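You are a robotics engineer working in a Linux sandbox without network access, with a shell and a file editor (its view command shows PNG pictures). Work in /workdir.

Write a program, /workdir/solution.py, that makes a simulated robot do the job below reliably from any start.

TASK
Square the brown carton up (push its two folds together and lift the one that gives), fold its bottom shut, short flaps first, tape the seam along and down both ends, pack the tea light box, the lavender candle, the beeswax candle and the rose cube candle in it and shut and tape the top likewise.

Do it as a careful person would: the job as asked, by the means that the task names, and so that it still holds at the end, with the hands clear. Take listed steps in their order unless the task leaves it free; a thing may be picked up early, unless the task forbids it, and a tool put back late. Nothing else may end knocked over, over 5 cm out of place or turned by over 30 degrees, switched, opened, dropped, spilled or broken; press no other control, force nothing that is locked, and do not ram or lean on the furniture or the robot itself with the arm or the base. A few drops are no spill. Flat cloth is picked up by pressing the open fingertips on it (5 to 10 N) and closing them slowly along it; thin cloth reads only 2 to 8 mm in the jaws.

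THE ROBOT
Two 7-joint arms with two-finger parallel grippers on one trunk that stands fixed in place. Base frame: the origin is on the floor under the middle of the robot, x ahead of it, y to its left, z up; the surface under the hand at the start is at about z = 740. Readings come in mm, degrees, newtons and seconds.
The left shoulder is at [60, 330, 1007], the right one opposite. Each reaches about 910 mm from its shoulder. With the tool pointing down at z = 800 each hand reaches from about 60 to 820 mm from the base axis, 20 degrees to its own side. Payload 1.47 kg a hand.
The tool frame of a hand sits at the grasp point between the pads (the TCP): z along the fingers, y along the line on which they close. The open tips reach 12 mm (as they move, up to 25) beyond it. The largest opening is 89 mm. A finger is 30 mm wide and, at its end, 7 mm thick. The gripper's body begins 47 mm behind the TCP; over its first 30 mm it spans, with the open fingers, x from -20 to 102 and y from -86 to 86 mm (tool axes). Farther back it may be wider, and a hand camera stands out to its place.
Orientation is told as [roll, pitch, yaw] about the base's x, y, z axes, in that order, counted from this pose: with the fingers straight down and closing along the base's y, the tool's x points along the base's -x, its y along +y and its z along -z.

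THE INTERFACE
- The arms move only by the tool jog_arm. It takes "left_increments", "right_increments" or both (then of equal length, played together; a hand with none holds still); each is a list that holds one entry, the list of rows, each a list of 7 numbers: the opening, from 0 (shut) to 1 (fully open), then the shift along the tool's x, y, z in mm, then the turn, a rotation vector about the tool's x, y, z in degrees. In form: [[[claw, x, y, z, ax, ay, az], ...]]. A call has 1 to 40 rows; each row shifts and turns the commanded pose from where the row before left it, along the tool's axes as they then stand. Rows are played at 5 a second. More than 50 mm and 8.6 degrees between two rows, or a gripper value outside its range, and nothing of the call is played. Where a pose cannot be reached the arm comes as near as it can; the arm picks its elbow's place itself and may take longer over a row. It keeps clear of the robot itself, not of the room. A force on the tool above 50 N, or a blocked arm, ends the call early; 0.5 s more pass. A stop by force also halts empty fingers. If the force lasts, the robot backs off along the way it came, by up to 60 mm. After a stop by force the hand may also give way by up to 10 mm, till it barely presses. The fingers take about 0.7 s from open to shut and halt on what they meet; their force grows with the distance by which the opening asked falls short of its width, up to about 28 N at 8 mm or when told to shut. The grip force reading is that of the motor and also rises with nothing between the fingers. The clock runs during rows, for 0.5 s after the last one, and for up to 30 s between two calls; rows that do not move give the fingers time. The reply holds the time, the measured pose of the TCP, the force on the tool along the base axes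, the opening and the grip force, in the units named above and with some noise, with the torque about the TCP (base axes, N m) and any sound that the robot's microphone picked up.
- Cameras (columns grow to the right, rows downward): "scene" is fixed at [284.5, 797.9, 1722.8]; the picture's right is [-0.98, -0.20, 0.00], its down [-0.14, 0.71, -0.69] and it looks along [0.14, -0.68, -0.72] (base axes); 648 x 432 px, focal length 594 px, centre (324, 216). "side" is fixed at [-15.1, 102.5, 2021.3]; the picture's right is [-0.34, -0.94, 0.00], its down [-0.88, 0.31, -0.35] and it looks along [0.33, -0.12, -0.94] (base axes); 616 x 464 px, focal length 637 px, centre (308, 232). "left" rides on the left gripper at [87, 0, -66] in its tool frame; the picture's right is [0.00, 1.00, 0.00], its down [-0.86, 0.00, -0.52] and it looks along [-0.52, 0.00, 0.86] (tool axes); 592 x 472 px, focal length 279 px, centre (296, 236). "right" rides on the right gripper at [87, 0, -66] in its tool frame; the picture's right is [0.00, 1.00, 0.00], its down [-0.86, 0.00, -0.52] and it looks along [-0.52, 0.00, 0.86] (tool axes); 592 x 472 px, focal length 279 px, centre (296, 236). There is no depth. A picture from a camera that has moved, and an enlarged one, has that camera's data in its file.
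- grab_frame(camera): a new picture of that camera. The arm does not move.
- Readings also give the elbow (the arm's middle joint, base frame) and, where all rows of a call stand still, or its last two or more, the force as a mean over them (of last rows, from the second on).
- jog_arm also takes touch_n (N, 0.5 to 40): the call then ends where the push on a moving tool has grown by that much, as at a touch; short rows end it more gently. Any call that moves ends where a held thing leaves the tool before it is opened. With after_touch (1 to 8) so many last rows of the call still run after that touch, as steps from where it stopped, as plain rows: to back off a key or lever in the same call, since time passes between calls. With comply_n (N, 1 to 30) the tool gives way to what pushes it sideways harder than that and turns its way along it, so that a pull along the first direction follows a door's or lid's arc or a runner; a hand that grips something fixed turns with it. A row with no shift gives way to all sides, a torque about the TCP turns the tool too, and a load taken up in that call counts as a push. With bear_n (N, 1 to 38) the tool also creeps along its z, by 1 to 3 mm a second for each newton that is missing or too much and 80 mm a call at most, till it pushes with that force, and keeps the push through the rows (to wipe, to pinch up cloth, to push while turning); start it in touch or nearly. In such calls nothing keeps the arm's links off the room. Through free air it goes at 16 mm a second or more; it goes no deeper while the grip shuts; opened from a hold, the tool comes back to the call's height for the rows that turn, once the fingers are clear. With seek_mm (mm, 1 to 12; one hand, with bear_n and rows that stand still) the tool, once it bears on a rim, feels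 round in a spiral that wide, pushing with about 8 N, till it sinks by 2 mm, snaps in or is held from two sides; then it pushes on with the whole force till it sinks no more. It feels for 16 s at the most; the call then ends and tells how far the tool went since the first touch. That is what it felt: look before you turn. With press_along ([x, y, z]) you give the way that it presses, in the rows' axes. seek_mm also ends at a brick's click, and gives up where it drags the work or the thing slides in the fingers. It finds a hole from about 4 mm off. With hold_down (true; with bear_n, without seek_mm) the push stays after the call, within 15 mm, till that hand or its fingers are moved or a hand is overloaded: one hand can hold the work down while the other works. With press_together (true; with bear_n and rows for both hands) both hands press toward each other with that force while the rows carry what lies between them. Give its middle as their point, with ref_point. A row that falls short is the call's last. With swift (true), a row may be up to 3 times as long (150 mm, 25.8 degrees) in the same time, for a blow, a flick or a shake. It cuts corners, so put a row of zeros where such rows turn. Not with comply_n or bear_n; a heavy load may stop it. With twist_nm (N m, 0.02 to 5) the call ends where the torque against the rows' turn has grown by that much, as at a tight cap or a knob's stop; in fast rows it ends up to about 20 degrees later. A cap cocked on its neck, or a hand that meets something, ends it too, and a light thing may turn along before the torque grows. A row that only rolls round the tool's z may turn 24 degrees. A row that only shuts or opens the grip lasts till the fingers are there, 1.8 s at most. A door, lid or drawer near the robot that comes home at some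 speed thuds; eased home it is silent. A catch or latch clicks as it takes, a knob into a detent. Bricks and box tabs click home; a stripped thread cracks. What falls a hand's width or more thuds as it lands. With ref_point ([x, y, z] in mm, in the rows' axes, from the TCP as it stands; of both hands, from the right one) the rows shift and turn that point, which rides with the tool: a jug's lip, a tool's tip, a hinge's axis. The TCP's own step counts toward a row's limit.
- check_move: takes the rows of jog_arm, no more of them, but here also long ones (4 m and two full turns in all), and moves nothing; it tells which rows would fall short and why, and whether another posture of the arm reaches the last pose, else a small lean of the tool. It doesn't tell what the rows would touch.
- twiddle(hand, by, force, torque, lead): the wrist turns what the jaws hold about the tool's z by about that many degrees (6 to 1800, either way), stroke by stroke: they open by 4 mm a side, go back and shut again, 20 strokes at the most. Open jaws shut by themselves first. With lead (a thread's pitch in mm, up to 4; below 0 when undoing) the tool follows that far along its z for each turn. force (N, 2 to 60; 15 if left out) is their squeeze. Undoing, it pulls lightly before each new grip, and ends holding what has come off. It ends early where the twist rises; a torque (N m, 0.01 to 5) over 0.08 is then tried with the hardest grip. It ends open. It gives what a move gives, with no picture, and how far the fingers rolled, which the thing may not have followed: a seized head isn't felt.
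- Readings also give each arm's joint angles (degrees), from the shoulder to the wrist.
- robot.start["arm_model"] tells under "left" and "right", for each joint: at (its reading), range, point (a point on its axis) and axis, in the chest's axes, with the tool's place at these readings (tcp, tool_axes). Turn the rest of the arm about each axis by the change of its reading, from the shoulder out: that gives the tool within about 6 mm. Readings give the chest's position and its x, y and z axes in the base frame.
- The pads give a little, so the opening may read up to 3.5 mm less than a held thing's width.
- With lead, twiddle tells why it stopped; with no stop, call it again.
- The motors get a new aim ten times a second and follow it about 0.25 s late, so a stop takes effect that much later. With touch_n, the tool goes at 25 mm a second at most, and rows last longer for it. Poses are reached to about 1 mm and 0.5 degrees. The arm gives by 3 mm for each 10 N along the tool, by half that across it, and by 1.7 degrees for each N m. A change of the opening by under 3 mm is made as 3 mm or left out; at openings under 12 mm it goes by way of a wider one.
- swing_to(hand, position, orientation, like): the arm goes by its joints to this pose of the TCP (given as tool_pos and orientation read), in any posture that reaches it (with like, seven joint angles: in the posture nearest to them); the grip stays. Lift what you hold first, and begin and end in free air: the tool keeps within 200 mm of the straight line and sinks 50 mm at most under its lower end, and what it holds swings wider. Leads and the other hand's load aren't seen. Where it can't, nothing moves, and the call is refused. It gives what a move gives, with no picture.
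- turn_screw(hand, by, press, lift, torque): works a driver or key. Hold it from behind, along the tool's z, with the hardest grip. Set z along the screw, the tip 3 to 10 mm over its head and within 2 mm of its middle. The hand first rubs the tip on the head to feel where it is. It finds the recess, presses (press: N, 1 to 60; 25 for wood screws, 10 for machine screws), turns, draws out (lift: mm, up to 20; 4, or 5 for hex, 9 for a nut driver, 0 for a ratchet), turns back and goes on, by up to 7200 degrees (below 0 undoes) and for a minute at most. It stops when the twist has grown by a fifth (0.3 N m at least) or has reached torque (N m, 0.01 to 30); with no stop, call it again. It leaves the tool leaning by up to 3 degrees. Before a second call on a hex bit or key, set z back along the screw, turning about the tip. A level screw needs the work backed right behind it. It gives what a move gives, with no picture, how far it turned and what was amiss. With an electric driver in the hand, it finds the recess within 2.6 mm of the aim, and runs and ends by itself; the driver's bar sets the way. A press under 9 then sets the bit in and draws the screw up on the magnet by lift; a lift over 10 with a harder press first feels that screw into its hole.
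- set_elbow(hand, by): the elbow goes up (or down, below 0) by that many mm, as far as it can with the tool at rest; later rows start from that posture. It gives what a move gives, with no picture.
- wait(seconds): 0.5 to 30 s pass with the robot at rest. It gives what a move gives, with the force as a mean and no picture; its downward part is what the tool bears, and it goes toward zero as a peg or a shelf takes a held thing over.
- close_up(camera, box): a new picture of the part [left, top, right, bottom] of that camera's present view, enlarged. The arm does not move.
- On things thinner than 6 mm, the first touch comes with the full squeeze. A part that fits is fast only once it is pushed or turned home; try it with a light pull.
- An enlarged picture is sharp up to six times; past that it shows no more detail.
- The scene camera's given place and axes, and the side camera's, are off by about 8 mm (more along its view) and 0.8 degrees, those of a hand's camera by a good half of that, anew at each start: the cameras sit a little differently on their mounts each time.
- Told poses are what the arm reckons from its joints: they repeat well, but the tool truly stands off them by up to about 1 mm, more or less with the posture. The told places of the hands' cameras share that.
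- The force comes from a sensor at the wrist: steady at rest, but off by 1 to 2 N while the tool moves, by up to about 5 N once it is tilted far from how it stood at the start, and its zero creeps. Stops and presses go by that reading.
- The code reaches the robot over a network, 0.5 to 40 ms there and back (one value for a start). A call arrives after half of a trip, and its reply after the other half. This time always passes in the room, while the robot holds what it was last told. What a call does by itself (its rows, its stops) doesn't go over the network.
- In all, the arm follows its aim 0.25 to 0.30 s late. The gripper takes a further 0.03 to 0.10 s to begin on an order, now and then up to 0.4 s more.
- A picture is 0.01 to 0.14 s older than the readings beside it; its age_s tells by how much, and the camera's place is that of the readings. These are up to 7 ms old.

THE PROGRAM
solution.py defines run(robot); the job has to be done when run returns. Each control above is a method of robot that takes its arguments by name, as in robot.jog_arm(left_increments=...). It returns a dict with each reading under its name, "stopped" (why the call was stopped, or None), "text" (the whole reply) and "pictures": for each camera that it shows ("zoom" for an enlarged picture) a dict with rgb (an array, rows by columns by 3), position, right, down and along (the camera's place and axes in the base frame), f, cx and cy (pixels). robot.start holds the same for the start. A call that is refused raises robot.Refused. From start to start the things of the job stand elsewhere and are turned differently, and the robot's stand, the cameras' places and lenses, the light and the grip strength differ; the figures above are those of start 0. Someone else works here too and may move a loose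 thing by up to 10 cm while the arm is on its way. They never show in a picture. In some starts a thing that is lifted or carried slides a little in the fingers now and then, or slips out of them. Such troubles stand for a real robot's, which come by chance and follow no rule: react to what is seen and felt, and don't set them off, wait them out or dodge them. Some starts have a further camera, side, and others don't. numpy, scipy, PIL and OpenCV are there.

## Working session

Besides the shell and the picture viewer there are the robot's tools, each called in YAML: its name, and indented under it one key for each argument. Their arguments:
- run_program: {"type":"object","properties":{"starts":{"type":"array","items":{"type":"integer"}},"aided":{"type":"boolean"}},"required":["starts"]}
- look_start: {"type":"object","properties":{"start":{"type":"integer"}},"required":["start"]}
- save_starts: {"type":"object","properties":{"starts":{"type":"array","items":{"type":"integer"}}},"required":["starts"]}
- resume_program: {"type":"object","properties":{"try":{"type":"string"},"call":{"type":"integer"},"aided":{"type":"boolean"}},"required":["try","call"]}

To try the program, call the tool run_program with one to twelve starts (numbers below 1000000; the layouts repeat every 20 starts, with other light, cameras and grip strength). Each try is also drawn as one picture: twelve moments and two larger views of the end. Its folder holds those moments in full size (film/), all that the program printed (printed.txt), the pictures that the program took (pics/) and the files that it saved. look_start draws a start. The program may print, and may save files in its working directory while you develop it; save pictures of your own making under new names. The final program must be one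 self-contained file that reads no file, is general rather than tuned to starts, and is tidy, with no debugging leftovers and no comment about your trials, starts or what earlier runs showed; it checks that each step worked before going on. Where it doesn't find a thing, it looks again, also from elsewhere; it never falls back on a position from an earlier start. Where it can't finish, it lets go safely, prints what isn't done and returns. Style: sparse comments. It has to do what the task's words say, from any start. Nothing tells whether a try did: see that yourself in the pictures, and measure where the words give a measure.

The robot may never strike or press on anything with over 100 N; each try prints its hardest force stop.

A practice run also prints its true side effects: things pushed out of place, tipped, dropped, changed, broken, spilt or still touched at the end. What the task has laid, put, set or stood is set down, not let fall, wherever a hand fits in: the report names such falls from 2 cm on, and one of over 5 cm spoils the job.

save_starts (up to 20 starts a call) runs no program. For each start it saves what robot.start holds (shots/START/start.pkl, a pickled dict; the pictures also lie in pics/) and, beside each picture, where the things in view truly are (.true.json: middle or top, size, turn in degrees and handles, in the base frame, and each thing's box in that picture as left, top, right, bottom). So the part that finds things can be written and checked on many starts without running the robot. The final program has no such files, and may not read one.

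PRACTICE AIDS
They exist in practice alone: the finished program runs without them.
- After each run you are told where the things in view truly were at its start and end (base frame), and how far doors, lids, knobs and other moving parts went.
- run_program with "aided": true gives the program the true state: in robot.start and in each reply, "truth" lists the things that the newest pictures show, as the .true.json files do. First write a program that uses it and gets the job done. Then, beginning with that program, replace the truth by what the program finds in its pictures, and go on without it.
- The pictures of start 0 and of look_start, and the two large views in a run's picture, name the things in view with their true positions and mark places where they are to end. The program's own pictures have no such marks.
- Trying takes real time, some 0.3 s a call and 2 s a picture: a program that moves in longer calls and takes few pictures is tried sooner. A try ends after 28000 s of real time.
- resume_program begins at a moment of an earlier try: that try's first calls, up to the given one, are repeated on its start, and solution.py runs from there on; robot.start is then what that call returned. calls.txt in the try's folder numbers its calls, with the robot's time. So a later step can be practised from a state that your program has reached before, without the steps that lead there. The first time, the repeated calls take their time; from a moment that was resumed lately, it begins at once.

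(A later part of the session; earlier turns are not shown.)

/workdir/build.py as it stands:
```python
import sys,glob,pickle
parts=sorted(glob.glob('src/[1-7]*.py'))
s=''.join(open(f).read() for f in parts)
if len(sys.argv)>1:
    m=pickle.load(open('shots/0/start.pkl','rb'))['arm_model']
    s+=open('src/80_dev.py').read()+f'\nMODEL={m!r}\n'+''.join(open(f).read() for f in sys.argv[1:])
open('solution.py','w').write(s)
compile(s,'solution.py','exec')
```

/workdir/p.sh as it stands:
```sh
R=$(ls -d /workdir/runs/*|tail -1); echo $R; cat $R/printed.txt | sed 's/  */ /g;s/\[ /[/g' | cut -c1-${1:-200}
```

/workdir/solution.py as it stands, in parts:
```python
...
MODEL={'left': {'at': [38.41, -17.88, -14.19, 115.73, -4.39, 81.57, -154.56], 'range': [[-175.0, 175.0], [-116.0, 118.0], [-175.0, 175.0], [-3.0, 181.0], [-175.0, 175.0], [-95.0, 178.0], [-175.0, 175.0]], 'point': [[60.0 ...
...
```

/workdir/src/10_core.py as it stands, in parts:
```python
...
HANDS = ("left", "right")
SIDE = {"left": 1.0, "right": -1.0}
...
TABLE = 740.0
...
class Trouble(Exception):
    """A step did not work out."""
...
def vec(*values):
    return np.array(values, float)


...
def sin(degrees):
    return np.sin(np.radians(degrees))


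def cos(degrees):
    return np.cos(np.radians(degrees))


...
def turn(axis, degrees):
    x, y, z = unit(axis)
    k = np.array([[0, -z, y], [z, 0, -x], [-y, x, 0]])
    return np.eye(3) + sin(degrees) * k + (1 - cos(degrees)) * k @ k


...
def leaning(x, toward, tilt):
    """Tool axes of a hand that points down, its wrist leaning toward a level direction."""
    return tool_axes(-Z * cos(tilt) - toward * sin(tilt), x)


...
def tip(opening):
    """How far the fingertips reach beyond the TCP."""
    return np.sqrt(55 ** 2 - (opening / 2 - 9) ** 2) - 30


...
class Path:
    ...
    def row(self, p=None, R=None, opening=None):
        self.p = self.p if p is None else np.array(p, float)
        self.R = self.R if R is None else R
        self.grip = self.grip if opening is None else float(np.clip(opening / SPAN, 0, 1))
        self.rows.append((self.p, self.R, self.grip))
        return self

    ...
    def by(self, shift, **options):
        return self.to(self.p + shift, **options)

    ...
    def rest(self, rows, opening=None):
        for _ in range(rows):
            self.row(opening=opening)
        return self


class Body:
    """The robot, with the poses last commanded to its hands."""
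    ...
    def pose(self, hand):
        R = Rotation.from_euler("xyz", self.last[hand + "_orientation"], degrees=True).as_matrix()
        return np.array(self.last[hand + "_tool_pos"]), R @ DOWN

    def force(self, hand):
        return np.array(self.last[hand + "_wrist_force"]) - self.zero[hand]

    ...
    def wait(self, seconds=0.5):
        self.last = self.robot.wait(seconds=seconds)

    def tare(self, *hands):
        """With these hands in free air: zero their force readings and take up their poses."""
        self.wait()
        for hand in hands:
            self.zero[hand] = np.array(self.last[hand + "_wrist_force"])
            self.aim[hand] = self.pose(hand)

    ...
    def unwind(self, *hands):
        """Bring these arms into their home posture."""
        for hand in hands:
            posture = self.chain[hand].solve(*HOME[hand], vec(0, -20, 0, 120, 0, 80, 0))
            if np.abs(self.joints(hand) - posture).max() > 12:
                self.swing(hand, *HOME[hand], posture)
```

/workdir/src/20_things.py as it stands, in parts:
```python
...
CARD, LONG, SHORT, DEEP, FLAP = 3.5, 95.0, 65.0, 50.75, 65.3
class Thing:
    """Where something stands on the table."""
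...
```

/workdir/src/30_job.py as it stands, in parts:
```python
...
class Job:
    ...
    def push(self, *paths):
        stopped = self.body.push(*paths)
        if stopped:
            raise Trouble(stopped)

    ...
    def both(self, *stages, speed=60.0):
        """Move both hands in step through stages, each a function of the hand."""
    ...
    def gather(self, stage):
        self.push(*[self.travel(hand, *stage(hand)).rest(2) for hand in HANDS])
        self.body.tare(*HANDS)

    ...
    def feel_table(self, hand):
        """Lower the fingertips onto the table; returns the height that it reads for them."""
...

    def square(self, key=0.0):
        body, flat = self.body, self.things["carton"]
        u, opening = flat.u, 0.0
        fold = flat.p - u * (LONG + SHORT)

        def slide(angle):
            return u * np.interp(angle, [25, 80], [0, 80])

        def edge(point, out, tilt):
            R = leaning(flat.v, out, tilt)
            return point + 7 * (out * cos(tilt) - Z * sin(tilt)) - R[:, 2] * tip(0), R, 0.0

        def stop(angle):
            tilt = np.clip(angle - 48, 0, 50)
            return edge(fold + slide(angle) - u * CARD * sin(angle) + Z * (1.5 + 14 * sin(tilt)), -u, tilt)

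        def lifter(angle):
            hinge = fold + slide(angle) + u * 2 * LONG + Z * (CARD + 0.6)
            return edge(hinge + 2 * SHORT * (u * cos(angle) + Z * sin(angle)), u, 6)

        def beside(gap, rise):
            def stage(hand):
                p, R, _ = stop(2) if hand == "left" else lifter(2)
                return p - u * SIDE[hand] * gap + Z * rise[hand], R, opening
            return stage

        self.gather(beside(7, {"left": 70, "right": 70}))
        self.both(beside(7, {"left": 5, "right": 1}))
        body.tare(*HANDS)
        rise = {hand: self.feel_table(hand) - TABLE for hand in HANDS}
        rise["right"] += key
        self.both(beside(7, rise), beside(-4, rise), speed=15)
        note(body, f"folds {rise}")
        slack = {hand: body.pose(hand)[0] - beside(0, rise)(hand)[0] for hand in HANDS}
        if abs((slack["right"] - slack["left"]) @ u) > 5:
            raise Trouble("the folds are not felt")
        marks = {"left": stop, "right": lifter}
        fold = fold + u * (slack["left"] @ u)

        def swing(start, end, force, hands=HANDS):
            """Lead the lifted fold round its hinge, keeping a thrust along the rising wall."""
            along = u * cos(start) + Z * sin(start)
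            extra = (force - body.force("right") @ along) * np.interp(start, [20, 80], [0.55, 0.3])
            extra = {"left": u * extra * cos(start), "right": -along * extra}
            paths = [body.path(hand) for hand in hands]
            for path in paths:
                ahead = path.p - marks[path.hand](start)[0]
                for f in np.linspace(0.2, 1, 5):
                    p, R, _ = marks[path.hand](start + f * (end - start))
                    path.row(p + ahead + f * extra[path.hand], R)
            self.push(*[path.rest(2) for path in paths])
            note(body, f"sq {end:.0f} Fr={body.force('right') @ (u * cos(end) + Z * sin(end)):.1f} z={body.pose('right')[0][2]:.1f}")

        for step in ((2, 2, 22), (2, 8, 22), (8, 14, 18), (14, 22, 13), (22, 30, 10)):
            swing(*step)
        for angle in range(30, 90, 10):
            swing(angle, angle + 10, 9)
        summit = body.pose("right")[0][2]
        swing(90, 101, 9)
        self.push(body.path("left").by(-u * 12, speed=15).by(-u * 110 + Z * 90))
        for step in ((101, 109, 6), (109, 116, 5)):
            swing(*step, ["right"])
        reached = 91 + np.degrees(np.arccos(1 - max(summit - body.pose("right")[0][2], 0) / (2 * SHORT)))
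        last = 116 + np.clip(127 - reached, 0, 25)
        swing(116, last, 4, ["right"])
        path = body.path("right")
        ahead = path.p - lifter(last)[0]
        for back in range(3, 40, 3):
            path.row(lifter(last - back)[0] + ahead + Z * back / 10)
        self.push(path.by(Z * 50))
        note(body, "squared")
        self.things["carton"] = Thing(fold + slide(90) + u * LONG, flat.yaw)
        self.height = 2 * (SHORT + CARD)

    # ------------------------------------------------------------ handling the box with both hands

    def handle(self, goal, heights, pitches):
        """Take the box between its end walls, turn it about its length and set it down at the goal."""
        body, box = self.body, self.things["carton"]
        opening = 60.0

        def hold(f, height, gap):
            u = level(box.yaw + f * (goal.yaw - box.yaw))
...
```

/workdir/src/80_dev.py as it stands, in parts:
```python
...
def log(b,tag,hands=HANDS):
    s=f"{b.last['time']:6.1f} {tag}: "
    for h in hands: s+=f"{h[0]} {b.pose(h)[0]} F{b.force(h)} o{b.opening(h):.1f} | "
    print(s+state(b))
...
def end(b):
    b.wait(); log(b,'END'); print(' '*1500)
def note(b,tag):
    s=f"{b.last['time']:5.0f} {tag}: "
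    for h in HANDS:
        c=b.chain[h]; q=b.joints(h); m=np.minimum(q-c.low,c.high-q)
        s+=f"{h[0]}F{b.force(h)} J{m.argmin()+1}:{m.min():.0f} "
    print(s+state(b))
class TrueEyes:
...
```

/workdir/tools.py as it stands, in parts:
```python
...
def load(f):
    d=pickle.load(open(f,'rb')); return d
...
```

```bash
cd /workdir && ls runs/022_start4 runs/022_start4/film start0/pics; cat runs/021_start4/printed.txt | cut -c1-200 | head -40; cat runs/022_start4/printed.txt | cut -c1-200 | head -30; cat kin.py mont.py
```

```text
runs/022_start4:
calls.txt
film
film.png
pics
printed.txt
rec.pkl
solution.py

runs/022_start4/film:
00_0s.png
01_8s.png
02_19s.png
03_25s.png
04_36s.png
05_42s.png
06_54s.png
07_60s.png
08_71s.png
09_80s.png
10_96s.png
11_98s.png

start0/pics:
000_left.json
000_left.png
000_right.json
000_right.png
000_scene.json
000_scene.png
000_side.json
000_side.png
   30 folds {'left': np.float64(0.6762463758402646), 'right': np.float64(0.6131386255035522)}: lF[0.3 6.1 1.8] J4:63 rF[-0.5 -7.1  0.3] J4:37 C[482, -59, 742] y-95 t0 Bw=178 Lw=2 
   32 sq 2 Fr=20.2 z=768.1: lF[-0.5 18.3  5.7] J4:64 rF[ -2.1 -20.1   0.8] J4:37 C[482, -58, 742] y-95 t0 Bw=178 Lw=2 
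   34 sq 8 Fr=21.9 z=781.4: lF[ 0.6 19.5  5.4] J4:64 rF[ -2.2 -21.8   1.3] J4:38 C[483, -58, 742] y-95 t0 Bw=172 Lw=8 
   36 sq 14 Fr=17.9 z=795.8: lF[ 0.9 17.2  4.6] J4:64 rF[ -1.4 -17.9   1.9] J4:38 C[483, -58, 742] y-95 t0 Bw=166 Lw=14 
   37 sq 22 Fr=11.7 z=813.9: lF[ 1.7 12.2  2.9] J4:64 rF[ -1.3 -11.7   2.1] J4:38 C[483, -58, 742] y-95 t0 Bw=157 Lw=23 
   39 sq 30 Fr=9.2 z=830.8: lF[ 0.9 11.5  3. ] J4:64 rF[-1.2 -9.   2.6] J4:39 C[482, -65, 742] y-95 t0 Bw=149 Lw=31 
   41 sq 38 Fr=7.8 z=846.4: lF[1.4 8.3 0.2] J4:65 rF[-0.9 -7.2  3.4] J4:40 C[481, -78, 742] y-95 t0 Bw=140 Lw=40 
   43 sq 46 Fr=8.7 z=860.4: lF[ 0.9  9.4 -1.7] J4:62 rF[-1.6 -7.3  4.9] J4:41 C[480, -91, 743] y-95 t1 Bw=130 Lw=50 
   45 sq 54 Fr=13.8 z=876.5: lF[ 1.  13.  -2.2] J4:61 rF[-2.  -8.4 10.9] J4:42 C[479, -114, 746] y-95 t3 Bw=116 Lw=64 
   47 sq 62 Fr=8.3 z=885.6: lF[ 0.  10.  -2.2] J4:60 rF[ 0.  -8.1  5.1] J4:42 C[478, -132, 749] y-95 t4 Bw=105 Lw=75 
   49 sq 70 Fr=4.4 z=890.5: lF[-1.5  8.7 -2.6] J4:59 rF[-0.7 -6.6  2.3] J4:43 C[476, -146, 751] y-95 t5 Bw=96 Lw=84 
   51 sq 78 Fr=1.3 z=893.2: lF[-1.8  6.8 -2.7] J4:58 rF[-0.3 -5.1  0.2] J4:43 C[474, -159, 752] y-95 t6 Bw=86 Lw=94 
   53 sq 80 Fr=4.9 z=893.3: lF[-1.6  8.3 -3. ] J4:58 rF[-1.2 -5.5  4. ] J4:43 C[474, -161, 753] y-95 t7 Bw=84 Lw=96 
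   STOP stopped in row 3 (right hand): the held thing left the tool; the commanded pose is now the measured one
   60 sq 92 Fr=0.1 z=891.7: lF[-2.5  1.3 -2.3] J4:51 rF[0.1 0.  0.1] J4:44 C[478, -97, 742] y-95 t0 Bw=132 Lw=48 
   62 sq 104 Fr=0.1 z=886.1: lF[-2.5  1.4 -2.4] J4:51 rF[0.2 0.3 0. ] J4:45 C[478, -97, 742] y-95 t0 Bw=132 Lw=48 
   63 sq 116 Fr=0.0 z=875.7: lF[-2.6  1.3 -2.6] J4:51 rF[ 0.2  0.3 -0.1] J4:46 C[478, -97, 742] y-95 t0 Bw=132 Lw=48 
   65 sq 122 Fr=0.1 z=867.4: lF[-2.3  1.3 -2.4] J4:51 rF[0.3 0.1 0. ] J4:46 C[478, -97, 742] y-95 t0 Bw=132 Lw=48 
   69 squared: lF[-2.7  1.1 -2.1] J4:51 rF[ 0.3  0.2 -0.1] J4:48 C[478, -97, 742] y-95 t0 Bw=132 Lw=48 
   75 squeeze -1.5 0.2: lF[0.3 0.1 0.1] J4:55 rF[ 0.3 -0.3  0.4] J4:40 C[481, -41, 742] y-95 t0 Bw=155 Lw=25 
   76 squeeze -4.0 0.2: lF[0.6 0.2 0.3] J4:55 rF[ 0.1 -0.1  0.1] J4:40 C[480, -40, 742] y-94 t0 Bw=156 Lw=24 
   77 squeeze -6.5 0.1: lF[ 0.1 -0.1 -0.1] J4:55 rF[ 0.3 -0.3  0.1] J4:40 C[480, -41, 742] y-95 t0 Bw=157 Lw=23 
   78 squeeze -9.0 0.5: lF[0.4 0.4 0.5] J4:55 rF[ 0.7 -0.6  0.1] J4:40 C[480, -40, 742] y-94 t0 Bw=157 Lw=23 
TROUBLE Trouble('the carton is not felt between the hands') [('run', 632), ('handle', 468)]
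  79.1 END: l [484.8 -28.6 810.7] F[0.3 0.1 0.5] o60.0 | r [ 465.1 -254.1  821.5] F[ 0.5 -0.3  0.1] o60.0 | C[480, -40, 742] y-94 t0 Bw=157 Lw=23 
                                                                                                                                                                                                        
   30 folds {'left': np.float64(0.4631532089595112), 'right': np.float64(0.1399249331855117)}: lF[0.  5.  1.7] J4:64 rF[-0.1 -5.5  0.3] J4:38 C[482, -59, 742] y-95 t0 Bw=178 Lw=2 
   32 sq 2 Fr=18.0 z=772.4: lF[-0.8 17.4  5.5] J4:65 rF[ -2.1 -17.8   3.2] J4:38 C[483, -58, 742] y-95 t0 Bw=178 Lw=2 
   34 sq 8 Fr=21.6 z=784.8: lF[-1.  20.6  6.6] J4:65 rF[ -1.6 -21.6   0.9] J4:38 C[483, -58, 745] y-95 t2 Bw=178 Lw=2 
   36 sq 14 Fr=20.4 z=798.7: lF[-0.4 18.4  5.9] J4:65 rF[ -2.  -20.4   2. ] J4:38 C[483, -58, 750] y-95 t5 Bw=178 Lw=2 
   38 sq 22 Fr=16.6 z=817.9: lF[ 1.4 12.8  3.5] J4:64 rF[ -1.3 -16.9   2.4] J4:39 C[484, -55, 755] y-95 t8 Bw=178 Lw=2 
   40 sq 30 Fr=11.0 z=835.2: lF[ 0.5 15.5  4.7] J4:65 rF[ -0.6 -11.4   2.3] J4:40 C[483, -57, 760] y-95 t11 Bw=178 Lw=2 
   42 sq 40 Fr=14.1 z=855.6: lF[ 1.3 21.   6.4] J4:66 rF[ -0.8 -15.3   3.7] J4:40 C[484, -65, 766] y-95 t15 Bw=178 Lw=2 
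   44 sq 50 Fr=17.0 z=874.6: lF[ 0.5 25.   6.4] J4:67 rF[ -1.9 -19.2   6. ] J4:42 C[484, -73, 772] y-95 t19 Bw=178 Lw=2 
   46 sq 60 Fr=18.9 z=892.2: lF[ 2.7 28.8  1.8] J4:62 rF[ -1.6 -22.    9.1] J4:43 C[484, -78, 777] y-95 t22 Bw=178 Lw=2 
   48 sq 70 Fr=1.9 z=900.4: lF[-0.4  4.4  0.1] J4:60 rF[-0.2 -2.6  1.1] J4:44 C[477, -119, 749] y-95 t4 Bw=118 Lw=62 
   50 sq 80 Fr=1.9 z=903.6: lF[-1.4  4.2 -0.7] J4:58 rF[ 0.  -2.9  1.4] J4:44 C[475, -134, 747] y-95 t3 Bw=106 Lw=74 
   52 sq 90 Fr=1.0 z=902.9: lF[-2.1  4.2 -2.4] J4:56 rF[ 0.1 -2.3  1. ] J4:45 C[474, -138, 745] y-94 t2 Bw=92 Lw=88 
   54 sq 101 Fr=0.5 z=898.5: lF[-2.9  3.6 -3.4] J4:55 rF[-0.1 -1.9  0.9] J4:46 C[475, -141, 743] y-95 t1 Bw=79 Lw=101 
   58 sq 109 Fr=0.2 z=891.8: lF[-2.9  1.6 -2.5] J4:49 rF[ 0.1 -0.3  0.3] J4:47 C[481, -70, 742] y-95 t0 Bw=132 Lw=48 
   60 sq 116 Fr=0.2 z=884.8: lF[-2.8  1.9 -2.4] J4:49 rF[ 0.1 -0.2  0.3] J4:47 C[481, -70, 742] y-95 t0 Bw=132 Lw=48 
   62 sq 121 Fr=0.1 z=877.8: lF[-2.8  1.6 -2.5] J4:49 rF[ 0.2 -0.1  0.2] J4:47 C[481, -70, 742] y-95 t0 Bw=132 Lw=48 
   65 squared: lF[-2.8  1.7 -2.6] J4:49 rF[ 0.2 -0.3 -0.2] J4:49 C[481, -70, 742] y-95 t0 Bw=132 Lw=48 
   73 squeeze -1.5 14.3: lF[-0.9 15.6  8.2] J4:54 rF[ -0.3 -13.1   0.6] J4:40 C[483, -76, 742] y-95 t0 Bw=131 Lw=49 
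   STOP stopped in row 4 (left hand): the held thing left the tool; the commanded pose is now the measured one
   80 turned: lF[1.1 0.4 3.3] J4:22 rF[ 0.   0.  -0.1] J4:83 C[474, -71, 742] y-90 t0 Bw=152 Lw=28 
   82 down: lF[1.1 0.5 3.4] J4:22 rF[ 0.2 -0.2  0.4] J4:83 C[474, -71, 742] y-90 t0 Bw=158 Lw=22 
   85 free: lF[1.  0.4 3. ] J4:18 rF[-0.2  0.2  0.4] J2:83 C[474, -71, 742] y-90 t0 Bw=158 Lw=22 
   93 squeeze -1.5 0.1: lF[-0.2 -0.3 -0.2] J6:29 rF[-0.1 -0.4  0.1] J4:56 C[463, -65, 742] y-85 t0 Bt=1 Bw=169 Lw=11 
   94 squeeze -4.0 0.3: lF[-0.4 -0.2 -0.3] J6:29 rF[ 0.3 -0.3  0.5] J4:55 C[463, -65, 742] y-85 t0 Bt=1 Bw=169 Lw=11 
   96 squeeze -6.5 0.2: lF[-0.1 -0.1 -0.3] J6:29 rF[ 0.2 -0.4  0.1] J4:55 C[463, -65, 742] y-85 t0 Bt=1 Bw=169 Lw=11 
   97 squeeze -9.0 0.2: lF[ 0.  -0.1 -0.2] J6:29 rF[ 0.1 -0.5  0.1] J4:54 C[463, -65, 742] y-85 t0 Bt=1 Bw=169 Lw=11 
TROUBLE Trouble('the carton is not felt between the hands') [('run', 632), ('handle', 467)]
  97.7 END: l [375.5  -1.8 809.6] F[-0.2 -0.1 -0.1] o60.0 | r [ 544.2 -155.3  816.4] F[-0.1 -0.3  0.1] o60.0 | C[463, -65, 742] y-85 t0 Bt=1 Bw=169 Lw=11 
                                                                                                                                                                                                        
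import pickle,numpy as np
exec(open('/workdir/src/10_core.py').read())
np.set_printoptions(precision=0,suppress=True,linewidth=200)
_d=pickle.load(open('/workdir/shots/0/start.pkl','rb'))
CH={h:Chain(_d['arm_model'][h],np.array(_d['chest position'])) for h in HANDS}
def bfk(c,Q):
    N=len(Q); R=np.tile(np.eye(3),(N,1,1)); t=np.zeros((N,3)); P=[];A=[]
    for j in range(7):
        p,a=c.points[j],c.axes[j]; P.append(R@p+t); A.append(R@a)
        K=np.array([[0,-a[2],a[1]],[a[2],0,-a[0]],[-a[1],a[0],0]]); th=np.radians(Q[:,j]-c.at[j])[:,None,None]
        S=np.eye(3)+np.sin(th)*K+(1-np.cos(th))*(K@K)
        t=t+np.einsum('nij,nj->ni',R,p-S@p); R=R@S
    return R@c.tcp+t,R@c.tool,np.stack(P,1),np.stack(A,1)
def bik(c,p,R,Q,steps=40,center=0.0):
    Q=Q.copy(); mid=(c.low+c.high)/2; half=(c.high-c.low)/2
    for i in range(steps):
        h,Rn,P,A=bfk(c,Q)
        e=np.c_[(p-h)/300,Rotation.from_matrix(R@Rn.transpose(0,2,1)).as_rotvec()]
        J=np.concatenate([np.cross(A,h[:,None]-P)/300,A],2).transpose(0,2,1)
        I=J.transpose(0,2,1)@np.linalg.inv(J@J.transpose(0,2,1)+1e-4*np.eye(6))
        g=-center*((Q-mid)/half)**7*(i<steps-3)
        s=np.degrees(np.einsum('nij,nj->ni',I,e-np.einsum('nij,nj->ni',J,g))+g)
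        s*=np.minimum(1,25/np.maximum(np.abs(s).max(1),1e-9))[:,None]
        Q=np.clip(Q+s,c.low,c.high)
    return Q,np.linalg.norm(e,axis=1)<5e-3
def margin(c,Q): return np.minimum(Q-c.low,c.high-Q).min(1)
def seeds(c,n,rng=np.random.default_rng(0)): return rng.uniform(c.low,c.high,(n,7))
def gun_axes(d,beta):
    gx=-Z*cos(beta)-d*sin(beta); gy=-d*cos(beta)+Z*sin(beta); return np.column_stack([gx,gy,np.cross(gx,gy)])
def grasp(t,s): return tool_axes(vec(sin(t),0,-cos(t)),s*X)
def tip(o): return np.sqrt(55**2-(o/2-9)**2)-30
def best(h,ps,n=50):
    c=CH[h]; S=seeds(c,n); S[:,[0,2,4]]*=0.4; S[:,1]*=0.3; S[:,5]=np.abs(S[:,5])
    Q,ok=bik(c,*ps[0],S,50,0.3); Q=Q[ok]; m=np.full(len(Q),999.); T=Q[:,None]
    for p,R in ps:
        if not len(Q): break
        Q1,ok=bik(c,p,R,Q,10,0.3); el=bfk(c,Q1)[2][:,3,2]
        ok&=(np.abs(Q1-Q).max(1)<50)&(el>1050); m=np.minimum(m,margin(c,Q1))[ok]; Q=Q1[ok]; T=np.concatenate([T[ok],Q[:,None]],1)
    return (int(m.max()),T[m.argmax()][1:]) if len(Q) else (-1,None)
import sys
from PIL import Image, ImageDraw
def mont(files,out,cols=3,scale=1.0):
    ims=[Image.open(f).convert('RGB') for f in files]
    w=max(i.size[0] for i in ims);h=max(i.size[1] for i in ims)
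    rows=(len(ims)+cols-1)//cols
    M=Image.new('RGB',(w*min(cols,len(ims)),h*rows))
    for i,(im,f) in enumerate(zip(ims,files)):
        M.paste(im,((i%cols)*w,(i//cols)*h))
    if scale!=1: M=M.resize((int(M.size[0]*scale),int(M.size[1]*scale)),Image.LANCZOS)
    d=ImageDraw.Draw(M)
    for i,f in enumerate(files):
        x,y=(i%cols)*w*scale,(i//cols)*h*scale
        t=f.split('/')[-1][:-4]
        d.rectangle([x,y,x+6*len(t)+4,y+12],fill=(0,0,0)); d.text((x+2,y),t,fill=(255,255,0))
    M.save(out)
if __name__=='__main__':
    mont(sys.argv[3:],'v/m.png',int(sys.argv[1]),float(sys.argv[2]))
```

View /workdir/start0/pics/000_scene.png

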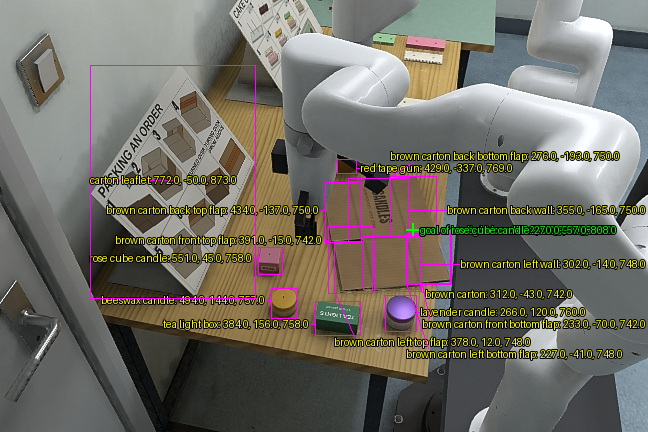

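```bash
cd /workdir && python3 - <<'E'
import json,glob
for s in (0,4):
    f=sorted(glob.glob(f'shots/{s}/pics/*scene.true.json') + glob.glob(f'shots/{s}/*scene.true.json'))[0]
    d=json.load(open(f))
    d=d if isinstance(d,list) else d.get('things',d)
    for t in d:
        if s==0 or 'wall' in t['name']: print({k:v for k,v in t.items() if k not in('box','boxes')})
E
cat tools.py rect.py | head -60
```

```text
{'name': 'brown carton', 'centre': [312.0, -43.0, 742.0], 'size': [190.0, 101.0, 4.0], 'yaw': -71.0, 'tilt': 0, 'foot_top_z': [740.0, 743.0]}
{'name': 'tea light box', 'centre': [384.0, 156.0, 758.0], 'size': [82.0, 42.0, 36.0], 'yaw': 3.0, 'tilt': 0, 'foot_top_z': [740.0, 776.0]}
{'name': 'brown carton inside', 'top': [270.0, -57.0, 808.0], 'size': [178.0, 118.0], 'yaw': -71.0}
{'name': 'lavender candle', 'centre': [266.0, 120.0, 760.0], 'size': [58.0, 58.0, 40.0], 'yaw': -69.0, 'tilt': 0, 'foot_top_z': [740.0, 780.0]}
{'name': 'beeswax candle', 'centre': [494.0, 144.0, 757.0], 'size': [50.0, 50.0, 35.0], 'yaw': -33.0, 'tilt': 0, 'foot_top_z': [740.0, 775.0]}
{'name': 'rose cube candle', 'centre': [551.0, 45.0, 758.0], 'size': [44.0, 44.0, 36.0], 'yaw': -173.0, 'tilt': 0, 'foot_top_z': [740.0, 776.0]}
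{'name': 'brown carton back top flap', 'centre': [434.0, -137.0, 750.0], 'handles': [[458.0, -129.0, 750.0]], 'moves': 'turns', 'axis': [-0.33, 0.94, 0.0], 'pivot': [403.0, -148.0, 750.0], 'now': 0.0, 'shut_open': [90.0, 0.0]}
{'name': 'brown carton back wall', 'centre': [355.0, -165.0, 750.0], 'moves': 'turns', 'axis': [-0.94, -0.33, 0.0], 'pivot': [387.0, -255.0, 748.0], 'now': 178.0, 'shut_open': [90.0, 0.0]}
{'name': 'red tape gun', 'centre': [429.0, -337.0, 769.0], 'size': [307.0, 125.0, 58.0], 'yaw': 9.0, 'tilt': 0, 'foot_top_z': [740.0, 798.0], 'handles': [[339.0, -369.0, 769.0]]}
{'name': 'brown carton back bottom flap', 'centre': [276.0, -193.0, 750.0], 'handles': [[263.0, -230.0, 750.0]], 'moves': 'turns', 'axis': [0.33, -0.94, 0.0], 'pivot': [308.0, -182.0, 750.0], 'now': 0.0, 'shut_open': [90.0, 0.0]}
{'name': 'brown carton front top flap', 'centre': [391.0, -15.0, 742.0], 'handles': [[415.0, -6.0, 742.0]], 'moves': 'turns', 'axis': [0.33, -0.94, 0.0], 'pivot': [360.0, -26.0, 742.0], 'now': 0.0, 'shut_open': [90.0, 0.0]}
{'name': 'brown carton left top flap', 'centre': [378.0, 12.0, 748.0], 'handles': [[401.0, 21.0, 748.0]], 'moves': 'turns', 'axis': [-0.33, 0.94, -0.03], 'pivot': [346.0, 1.0, 748.0], 'now': 0.0, 'shut_open': [90.0, 0.0]}
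{'name': 'brown carton left wall', 'centre': [302.0, -14.0, 748.0], 'moves': 'turns', 'axis': [-0.94, -0.33, 0.0], 'pivot': [324.0, -76.0, 748.0], 'now': 2.0, 'shut_open': [90.0, 0.0]}
{'name': 'brown carton front bottom flap', 'centre': [233.0, -70.0, 742.0], 'handles': [[200.0, -50.0, 742.0]], 'moves': 'turns', 'axis': [-0.33, 0.94, 0.0], 'pivot': [264.0, -59.0, 742.0], 'now': 0.0, 'shut_open': [90.0, 0.0]}
{'name': 'brown carton left bottom flap', 'centre': [227.0, -41.0, 748.0], 'handles': [[210.0, -68.0, 749.0]], 'moves': 'turns', 'axis': [0.33, -0.94, 0.03], 'pivot': [258.0, -30.0, 748.0], 'now': 0.0, 'shut_open': [90.0, 0.0]}
{'name': 'carton leaflet', 'centre': [772.0, -50.0, 873.0], 'size': [420.0, 193.0, 265.0], 'yaw': -90.0, 'tilt': 0, 'foot_top_z': [740.0, 1005.0]}
{'name': 'brown carton back wall', 'centre': [471.0, -188.0, 750.0], 'moves': 'turns', 'axis': [-1.0, 0.08, 0.0], 'pivot': [463.0, -283.0, 748.0], 'now': 178.0, 'shut_open': [90.0, 0.0]}
{'name': 'brown carton left wall', 'centre': [484.0, -29.0, 748.0], 'moves': 'turns', 'axis': [-1.0, 0.08, 0.0], 'pivot': [479.0, -94.0, 748.0], 'now': 2.0, 'shut_open': [90.0, 0.0]}
import pickle,numpy as np,json,glob
np.set_printoptions(precision=1,suppress=True,linewidth=200)
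def load(f):
    d=pickle.load(open(f,'rb')); return d
def pic(f):
    d=load(f); return list(d['pictures'].values())[0]
def ray(p,u,v):
    return p['along']+p['right']*(u-p['cx'])/p['f']+p['down']*(v-p['cy'])/p['f']
def onz(p,u,v,z):
    r=ray(p,u,v); return p['position']+r*(z-p['position'][2])/r[2]
def proj(p,X):
    d=np.asarray(X,float)-p['position']; z=d@p['along']
    return np.stack([p['cx']+p['f']*(d@p['right'])/z,p['cy']+p['f']*(d@p['down'])/z],-1)
def truth(s):
    th={}
    for f in glob.glob(f'/workdir/shots/{s}/pics/*.true.json'):
        for t in json.load(open(f))['things']: th[t['name']]=t
    return th
from tools import *
import cv2
def rect(p,x0,x1,y0,y1,s,z=740):
    xs=np.arange(x1,x0,-s);ys=np.arange(y1,y0,-s)
    P=np.stack(np.broadcast_arrays(xs[:,None],ys[None,:],z*np.ones((1,1))),-1)
    uv=proj(p,P).astype(np.float32)
    return cv2.remap(p['rgb'],uv[...,0],uv[...,1],cv2.INTER_LINEAR)
if __name__=='__main__':
    ims=[]
    for s in range(20):
        d=load(f'shots/{s}/start.pkl');im=rect(d['pictures']['side'],100,850,-650,350,2.6)
        for x in range(200,850,100): cv2.line(im,(0,int((850-x)/2.6)),(8,int((850-x)/2.6)),(255,0,0),1);cv2.putText(im,str(x),(9,int((850-x)/2.6)+3),0,0.3,(255,255,255))
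        for y in range(-600,350,100): cv2.line(im,(int((350-y)/2.6),278),(int((350-y)/2.6),289),(255,0,0) if y else (0,255,0),1)
        cv2.putText(im,str(s),(350,20),0,0.6,(255,0,0),2);ims.append(im)
    M=np.vstack([np.hstack(ims[i:i+5]) for i in range(0,20,5)])
    cv2.imwrite('v/m.png',M[...,::-1])
```

```bash
cd /workdir && python3 - <<'E'
s=open('src/30_job.py').read()
a=s.index("    def square(self"); b=s.index("    # ------------------------------------------------------------ handling")
new='''    def square(self, key=0.0):
        body, flat = self.body, self.things["carton"]
        u = flat.u
        fold = flat.p - u * (LONG + SHORT)

        def slide(angle):
            return u * np.interp(angle, [30, 80], [0, 65])

        def stop(angle):
            tilt = np.clip(angle - 48, 5, 50)
            R = leaning(flat.v, -u, tilt)
            point = fold + slide(angle) - u * CARD * sin(angle) + Z * (1.2 + 14 * sin(tilt))
            return point - 7 * (u * cos(tilt) + Z * sin(tilt)) - R[:, 2] * tip(0), R, 0.0

        def lifter(angle):
            R = leaning(u, u, 6)
            hinge = fold + slide(angle) + u * 2 * LONG + Z * (CARD + 0.6)
            return hinge + 2 * SHORT * (u * cos(angle) + Z * sin(angle)) - R @ vec(-15, 0, tip(60)), R, 60.0

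        marks = {"left": stop, "right": lifter}

        def beside(gap, rise):
            def stage(hand):
                p, R, opening = marks[hand](2)
                return p - u * SIDE[hand] * gap + Z * rise[hand], R, opening
            return stage

        self.gather(beside(7, {"left": 70, "right": 70}))
        self.both(beside(7, {"left": 5, "right": 1}))
        body.tare(*HANDS)
        rise = {hand: self.feel_table(hand) - TABLE for hand in HANDS}
        rise["right"] += key
        self.both(beside(7, rise), beside(-4, rise), speed=15)
        note(body, f"folds {rise}")

        def lag(hand, angle):
            return body.pose(hand)[0] - marks[hand](angle)[0]

        if abs((lag("right", 2) - lag("left", 2)) @ u) > 5:
            raise Trouble("the folds are not felt")
        fold = fold + u * (lag("left", 2) @ u)

        def swing(start, end, force, hands=HANDS):
            """Lead the lifted fold round its hinge, keeping a thrust along the rising wall."""
            along = u * cos(start) + Z * sin(start)
            extra = (force - body.force("right") @ along) * np.interp(start, [20, 80], [0.55, 0.35])
            extra = {"left": u * extra * cos(start), "right": -along * extra}
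            paths = [body.path(hand) for hand in hands]
            for path in paths:
                ahead = path.p - marks[path.hand](start)[0]
                ahead = turn(flat.v, start - end) @ ahead if path.hand == "right" else ahead * max(cos(end), 0.2) / max(cos(start), 0.2), ahead
                for f in np.linspace(0.2, 1, 5):
                    p, R, _ = marks[path.hand](start + f * (end - start))
                    path.row(p + f * (ahead[0] + extra[path.hand]) + (1 - f) * ahead[1], R)
            self.push(*[path.rest(2) for path in paths])
            note(body, f"sq {end:.0f} Fr={body.force('right') @ (u * cos(end) + Z * sin(end)):.1f} du={(lag('right', end) - lag('left', end)) @ u:.1f} dz={lag('right', end)[2]:.1f}")

        for step in ((2, 2, 22), (2, 8, 22), (8, 14, 18), (14, 22, 13), (22, 30, 10)):
            swing(*step)
        for angle in range(30, 70, 10):
            swing(angle, angle + 10, 10)
        for step in ((70, 80, 12), (80, 90, 12), (90, 97, 12), (97, 97, 12)):
            swing(*step)
        self.push(body.path("left").by(-u * 12, speed=10).by(-u * 110 + Z * 90))
        note(body, "left away")
        for step in ((97, 104, 9), (104, 111, 7), (111, 118, 5), (118, 124, 4), (124, 128, 4)):
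            swing(*step, ["right"])
        last = 128
        path = body.path("right")
        ahead = path.p - lifter(last)[0]
        for back in range(3, 40, 3):
            path.row(lifter(last - back)[0] + ahead + Z * back / 10)
        self.push(path.by(Z * 50))
        note(body, "squared")
        self.things["carton"] = Thing(fold + slide(90) + u * LONG, flat.yaw)
        self.height = 2 * (SHORT + CARD)

'''
open('src/30_job.py','w').write(s[:a]+new+s[b:])
E
cat > src/m1.py <<'E'
def run(robot):
    b=Body(robot,MODEL); j=Job(b,TrueEyes(b))
    try:
        b.unwind(*HANDS)
        j.square()
        print(j.things['carton'].p)
    except Exception as e:
        import traceback; print('TROUBLE',repr(e),[(f.name,f.lineno) for f in traceback.extract_tb(e.__traceback__)])
    end(b)
E
python3 build.py src/m1.py
```

```text
(no output)
```

run_program:
  starts: [4]
  aided: true

```text
start 4: the program ran to its end; ended at 75 s after 40 calls; force stops 0; side effects: none; picture: runs/023_start4/film.png
truly, at the start (base frame, mm): brown carton middle [482.0, -59.0, 742.0], turned -95.0 degrees; tea light box middle [532.0, 170.0, 758.0], turned 4.0 degrees; brown carton inside top [437.0, -55.0, 808.0], turned -95.0 degrees; lavender candle middle [429.0, 107.0, 760.0], turned -58.0 degrees; beeswax candle middle [690.0, 51.0, 757.0], turned 45.0 degrees; rose cube candle middle [627.0, 178.0, 758.0], turned -107.0 degrees; brown carton back wall middle [471.0, -188.0, 750.0], turned to 178.0 degrees (shut 90.0, open 0.0); brown carton back bottom flap middle [387.0, -181.0, 750.0], turned to 0.0 degrees (shut 90.0, open 0.0); brown carton front bottom flap middle [398.0, -52.0, 742.0], turned to 0.0 degrees (shut 90.0, open 0.0);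 brown carton left wall middle [484.0, -29.0, 748.0], turned to 2.0 degrees (shut 90.0, open 0.0); brown carton left bottom flap middle [404.0, -22.0, 748.0], turned to 0.0 degrees (shut 90.0, open 0.0); brown carton back top flap middle [555.0, -195.0, 750.0], turned to 0.0 degrees (shut 90.0, open 0.0); brown carton front top flap middle [565.0, -66.0, 742.0], turned to 0.0 degrees (shut 90.0, open 0.0); brown carton left top flap middle [564.0, -35.0, 748.0], turned to 0.0 degrees (shut 90.0, open 0.0); red tape gun middle [557.0, -381.0, 769.0], turned -5.0 degrees
truly, at the end (base frame, mm): brown carton middle [480.0, -119.0, 742.0], turned -95.0 degrees; tea light box middle [532.0, 170.0, 758.0], turned 4.0 degrees; brown carton inside top [435.0, -115.0, 808.0], turned -95.0 degrees; lavender candle middle [429.0, 107.0, 760.0], turned -58.0 degrees; beeswax candle middle [690.0, 51.0, 757.0], turned 45.0 degrees; rose cube candle middle [627.0, 178.0, 758.0], turned -107.0 degrees; brown carton back wall middle [478.0, -147.0, 872.0], turned to 102.5 degrees (shut 90.0, open 0.0); brown carton right wall middle [471.0, -230.0, 807.0], turned to 77.5 degrees (shut 90.0, open 0.0); brown carton back bottom flap middle [394.0, -140.0, 872.0], turned to 0.0 degrees (shut 90.0, open 0.0); brown carton back top flap middle [561.0, -154.0, 872.0], turned to 0.0 degrees (shut 90.0, open 0.0); brown carton left wall middle [487.0, -37.0, 808.0], turned to 77.5 degrees (shut 90.0, open 0.0); brown carton right bottom flap middle [391.0, -223.0, 807.0], turned to -0.0 degrees (shut 90.0, open 0.0); brown carton right top flap middle [550.0, -236.0, 807.0], turned to -0.0 degrees (shut 90.0, open 0.0); brown carton left bottom flap middle [407.0, -30.0, 808.0], turned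 to 0.0 degrees (shut 90.0, open 0.0); brown carton left top flap middle [566.0, -43.0, 808.0], turned to 0.0 degrees (shut 90.0, open 0.0); brown carton front bottom flap middle [396.0, -112.0, 742.0], turned to 0.3 degrees (shut 90.0, open 0.0)
truly, parts that move: brown carton back wall turns from 90 (shut) to 0 (open) degrees: 178 at the start, 52.1 to 178 on the way, 102.5 at the end; brown carton back bottom flap turns from 90 (shut) to 0 (open) degrees: 0 at the start, 0 to 0 on the way, 0 at the end; brown carton front bottom flap turns from 90 (shut) to 0 (open) degrees: 0 at the start, 0 to 0.3 on the way, 0.3 at the end; brown carton left wall turns from 90 (shut) to 0 (open) degrees: 2 at the start, 2 to 127.9 on the way, 77.5 at the end; brown carton left bottom flap turns from 90 (shut) to 0 (open) degrees: 0 at the start, 0 to 0 on the way, 0 at the end; brown carton back top flap turns from 90 (shut) to 0 (open) degrees: 0 at the start, 0 to 0 on the way, 0 at the end; brown carton front top flap turns from 90 (shut) to 0 (open) degrees: 0 at the start, 0 to 0 on the way, 0 at the end; brown carton left top flap turns from 90 (shut) to 0 (open) degrees: 0 at the start, 0 to 0 on the way, 0 at the end
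10.9 du=120.3 dz=0.6: lF[-2.5  1.5 -2.6] J4:50 rF[ 1.   0.4 11.1] J4:46 C[480, -123, 742] y-94 t0 Bw=77 Lw=103 
   62 sq 111 Fr=10.4 du=120.3 dz=1.3: lF[-2.6  1.5 -2.4] J4:50 rF[ 0.3  2.1 10.3] J4:47 C[480, -123, 742] y-94 t0 Bw=70 Lw=110 
   64 sq 118 Fr=7.8 du=120.7 dz=2.2: lF[-2.8  1.5 -2.4] J4:50 rF[1.2 1.8 7.8] J4:47 C[480, -124, 742] y-94 t0 Bw=63 Lw=117 
   66 sq 124 Fr=6.0 du=120.4 dz=2.5: lF[-2.5  1.6 -2.4] J4:50 rF[0.7 2.1 5.8] J4:48 C[480, -124, 742] y-94 t0 Bw=57 Lw=123 
   68 sq 128 Fr=4.5 du=120.9 dz=1.8: lF[-2.4  1.5 -2.5] J4:50 rF[1.2 1.4 4.5] J4:48 C[480, -124, 742] y-94 t0 Bw=52 Lw=128 
   STOP stopped in row 3 (right hand): the held thing left the tool; the commanded pose is now the measured one
   74 squared: lF[-2.7  1.6 -2.4] J4:50 rF[ 0.1 -0.2 -0.3] J4:49 C[480, -119, 742] y-95 t0 Bw=102 Lw=78 
[ 476.3 -124.6  740. ]
  74.8 END: l [496.8 115.2 852.3] F[-2.5  1.6 -2.4] o0.0 | r [ 466.7 -239.8  946.1] F[0.1 0.  0.2] o60.0 | C[480, -119, 742] y-95 t0 Bw=102 Lw=78
```

```bash
cd /workdir && sh p.sh
```

```text
/workdir/runs/023_start4
 30 folds {'left': np.float64(0.18899624938683246), 'right': np.float64(0.6405303793901567)}: lF[0.1 5.1 1.6] J4:61 rF[-0.6 -5.4 0.5] J4:37 C[482, -59, 742] y-95 t0 Bw=178 Lw=2 
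 32 sq 2 Fr=19.3 du=-2.4 dz=0.7: lF[1.8 16.8 4.5] J4:62 rF[-2.2 -19.1 1.4] J4:37 C[484, -58, 742] y-95 t0 Bw=178 Lw=2 
 34 sq 8 Fr=21.9 du=-2.6 dz=-1.8: lF[0.5 19.2 5.9] J4:62 rF[-2.3 -21.8 1.2] J4:38 C[484, -57, 742] y-95 t0 Bw=173 Lw=7 
 36 sq 14 Fr=19.0 du=-2.7 dz=-1.9: lF[0.7 17. 4.7] J4:62 rF[-2.4 -18.9 2.1] J4:38 C[484, -57, 742] y-95 t0 Bw=167 Lw=13 
 38 sq 22 Fr=13.1 du=-1.5 dz=-2.9: lF[2.3 11.6 2.4] J4:62 rF[-1.8 -13.1 2.3] J4:38 C[484, -57, 742] y-95 t0 Bw=160 Lw=20 
 40 sq 30 Fr=9.8 du=-0.7 dz=-3.3: lF[2.2 9.5 1.7] J4:61 rF[-1.2 -9.8 2.5] J4:39 C[484, -57, 742] y-95 t0 Bw=152 Lw=28 
 42 sq 40 Fr=8.4 du=1.4 dz=-4.2: lF[0.5 11.6 5.3] J4:63 rF[-1.2 -8.5 2.8] J4:40 C[483, -69, 742] y-95 t0 Bw=142 Lw=38 
 44 sq 50 Fr=9.3 du=2.6 dz=-4.2: lF[0.9 13.7 7.9] J4:64 rF[-1. -9. 4.6] J4:41 C[482, -81, 742] y-95 t0 Bw=133 Lw=47 
 46 sq 60 Fr=7.4 du=3.1 dz=-5.8: lF[-1.3 13.2 11.6] J4:62 rF[-0.2 -7.8 4. ] J4:42 C[483, -91, 742] y-95 t0 Bw=125 Lw=56 
 48 sq 70 Fr=8.9 du=6.3 dz=-5.5: lF[-0.5 16.9 12.8] J4:59 rF[-0.8 -8.2 6.5] J4:42 C[483, -101, 742] y-95 t0 Bw=116 Lw=64 
 50 sq 80 Fr=14.0 du=9.4 dz=-4.3: lF[-1. 18.5 9.9] J4:57 rF[-1.3 -8.6 12.7] J4:43 C[482, -113, 742] y-95 t0 Bw=106 Lw=74 
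 52 sq 90 Fr=15.4 du=6.4 dz=-1.3: lF[-0.3 13.1 3.9] J4:56 rF[-1.4 -4.7 15.4] J4:45 C[482, -118, 742] y-95 t0 Bw=94 Lw=86 
 54 sq 97 Fr=15.1 du=3.5 dz=-0.2: lF[-0.7 8.5 -1.3] J4:56 rF[-1.9 -1.4 15.4] J4:45 C[480, -123, 742] y-94 t0 Bw=84 Lw=96 
 56 sq 97 Fr=14.0 du=3.4 dz=-0.2: lF[-0.9 8.1 -1.4] J4:56 rF[-1.6 -1.4 14.3] J4:45 C[480, -123, 742] y-94 t0 Bw=84 Lw=96 
 58 left away: lF[-2.5 1.1 -2.3] J4:50 rF[-1.6 -0.3 14. ] J4:45 C[480, -123, 742] y-94 t0 Bw=84 Lw=96 
 60 sq 104 Fr=10.9 du=120.3 dz=0.6: lF[-2.5 1.5 -2.6] J4:50 rF[1. 0.4 11.1] J4:46 C[480, -123, 742] y-94 t0 Bw=77 Lw=103 
 62 sq 111 Fr=10.4 du=120.3 dz=1.3: lF[-2.6 1.5 -2.4] J4:50 rF[0.3 2.1 10.3] J4:47 C[480, -123, 742] y-94 t0 Bw=70 Lw=110 
 64 sq 118 Fr=7.8 du=120.7 dz=2.2: lF[-2.8 1.5 -2.4] J4:50 rF[1.2 1.8 7.8] J4:47 C[480, -124, 742] y-94 t0 Bw=63 Lw=117 
 66 sq 124 Fr=6.0 du=120.4 dz=2.5: lF[-2.5 1.6 -2.4] J4:50 rF[0.7 2.1 5.8] J4:48 C[480, -124, 742] y-94 t0 Bw=57 Lw=123 
 68 sq 128 Fr=4.5 du=120.9 dz=1.8: lF[-2.4 1.5 -2.5] J4:50 rF[1.2 1.4 4.5] J4:48 C[480, -124, 742] y-94 t0 Bw=52 Lw=128 
 STOP stopped in row 3 (right hand): the held thing left the tool; the commanded pose is now the measured one
 74 squared: lF[-2.7 1.6 -2.4] J4:50 rF[0.1 -0.2 -0.3] J4:49 C[480, -119, 742] y-95 t0 Bw=102 Lw=78 
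[476.3 -124.6 740. ]
 74.8 END: l [496.8 115.2 852.3] F[-2.5 1.6 -2.4] o0.0 | r [466.7 -239.8 946.1] F[0.1 0. 0.2] o60.0 | C[480, -119, 742] y-95 t0 Bw=102 Lw=78 
 
```

```bash
cd /workdir && tail -8 runs/023_start4/calls.txt | cut -c1-150; cat src/t3.py; grep -h "" runs/012_start4/printed.txt | sed 's/  */ /g' | cut -c1-30,150-260 | head -30
```

```text
33 62.2 s jog_arm
34 64.2 s jog_arm
35 66.1 s jog_arm
36 68.1 s jog_arm
37 69.5 s jog_arm
38 70.5 s wait
39 73.8 s jog_arm
40 74.8 s wait
def run(robot):
    b=Body(robot,MODEL); b.tare(*HANDS)
    for th in [120,150]:
        A,B,C,D=corners(b); M=(A+C)/2; d=unit(C-A); r=np.linalg.norm(C-A)/2
        P=lambda h,r,dz=0: side_pose(h,M-d*SIDE[h]*r+Z*dz,d,25,O=30)
        b.push(*[b.path(h).to(*P(h,r+25,100),opening=30).to(*P(h,r+15)).rest(2) for h in HANDS]); b.tare(*HANDS)
        r1=np.sqrt(190**2+130**2+2*190*130*cos(th))/2
        for rr in np.linspace(r-15,r1,4)[1:]:
            b.push(*[b.path(h).to(*P(h,rr),speed=30).rest(2) for h in HANDS]); log(b,'in')
        b.wait(5); log(b,'held')
        b.push(*[b.path(h).to(*P(h,r+15),speed=30).rest(2) for h in HANDS]); log(b,'out')
        b.wait(5); log(b,'5s')
    b.push(*[b.path(h).to(*P(h,r+25,150)).rest(2) for h in HANDS])
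    end(b)
 95.4 in: l [405.2 31.1 872.1]=87 
 97.0 in: l [409.5 19.2 871.9]104 
 98.5 in: l [414.1 7.8 871.8] =119 
 104.0 held: l [414.1 7.7 871. Lw=120 
 107.4 out: l [391. 69. 871.5]2 
 112.9 5s: l [391.1 69. 871.5]=82 
 118.8 in: l [407.8 8.4 871.6]Lw=115 
 120.5 in: l [415.7 -6.2 871.4 Lw=135 
 122.3 in: l [427.4 -8.1 871.52 Lb=1 Lw=135 
 127.8 held: l [427.4 -8.1 871=-2 Lb=1 Lw=135 
 131.7 out: l [390.5 53.1 871. Lw=97 
 137.2 5s: l [390.5 53. 871.6]Lw=97 
 140.0 END: l [ 386.5 62.2 1021 Lw=97 
 
```

```bash
cd /workdir && python3 - <<'E'
s=open('src/30_job.py').read()
s=s.replace("(118, 124, 4), (124, 128, 4)):","(118, 125, 4), (125, 133, 4)):")
s=s.replace('''        last = 128
''','''        last = 133
        for _ in range(3):
            body.wait(3); note(body, "wait")
''')
s=s.replace('''        for back in range(3, 40, 3):
            path.row(lifter(last - back)[0] + ahead + Z * back / 10)
''','''        for back in range(1, 44, 1):
            path.row(lifter(last - back)[0] + ahead + Z * back / 10)
            if back%8==0:
                self.push(path); note(body, f"back {back}"); path = body.path("right")
''')
open('src/30_job.py','w').write(s)
s=open('src/80_dev.py').read()
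s=s.replace("import pickle\n","import pickle,builtins\ndef print(*a,**k):\n    with open('log.txt','a') as f: builtins.print(*a,file=f,**k)\n",1).replace("; print(' '*1500)","")
open('src/80_dev.py','w').write(s)
E
cat > p.sh <<'E'
for R in $(ls -d /workdir/runs/*|tail -${2:-1}); do echo $R; cat $R/log.txt | sed 's/  */ /g;s/\[ /[/g' | cut -c1-200 | tail -${1:-200}; done
E
python3 build.py src/m1.py
```

```text
(no output)
```

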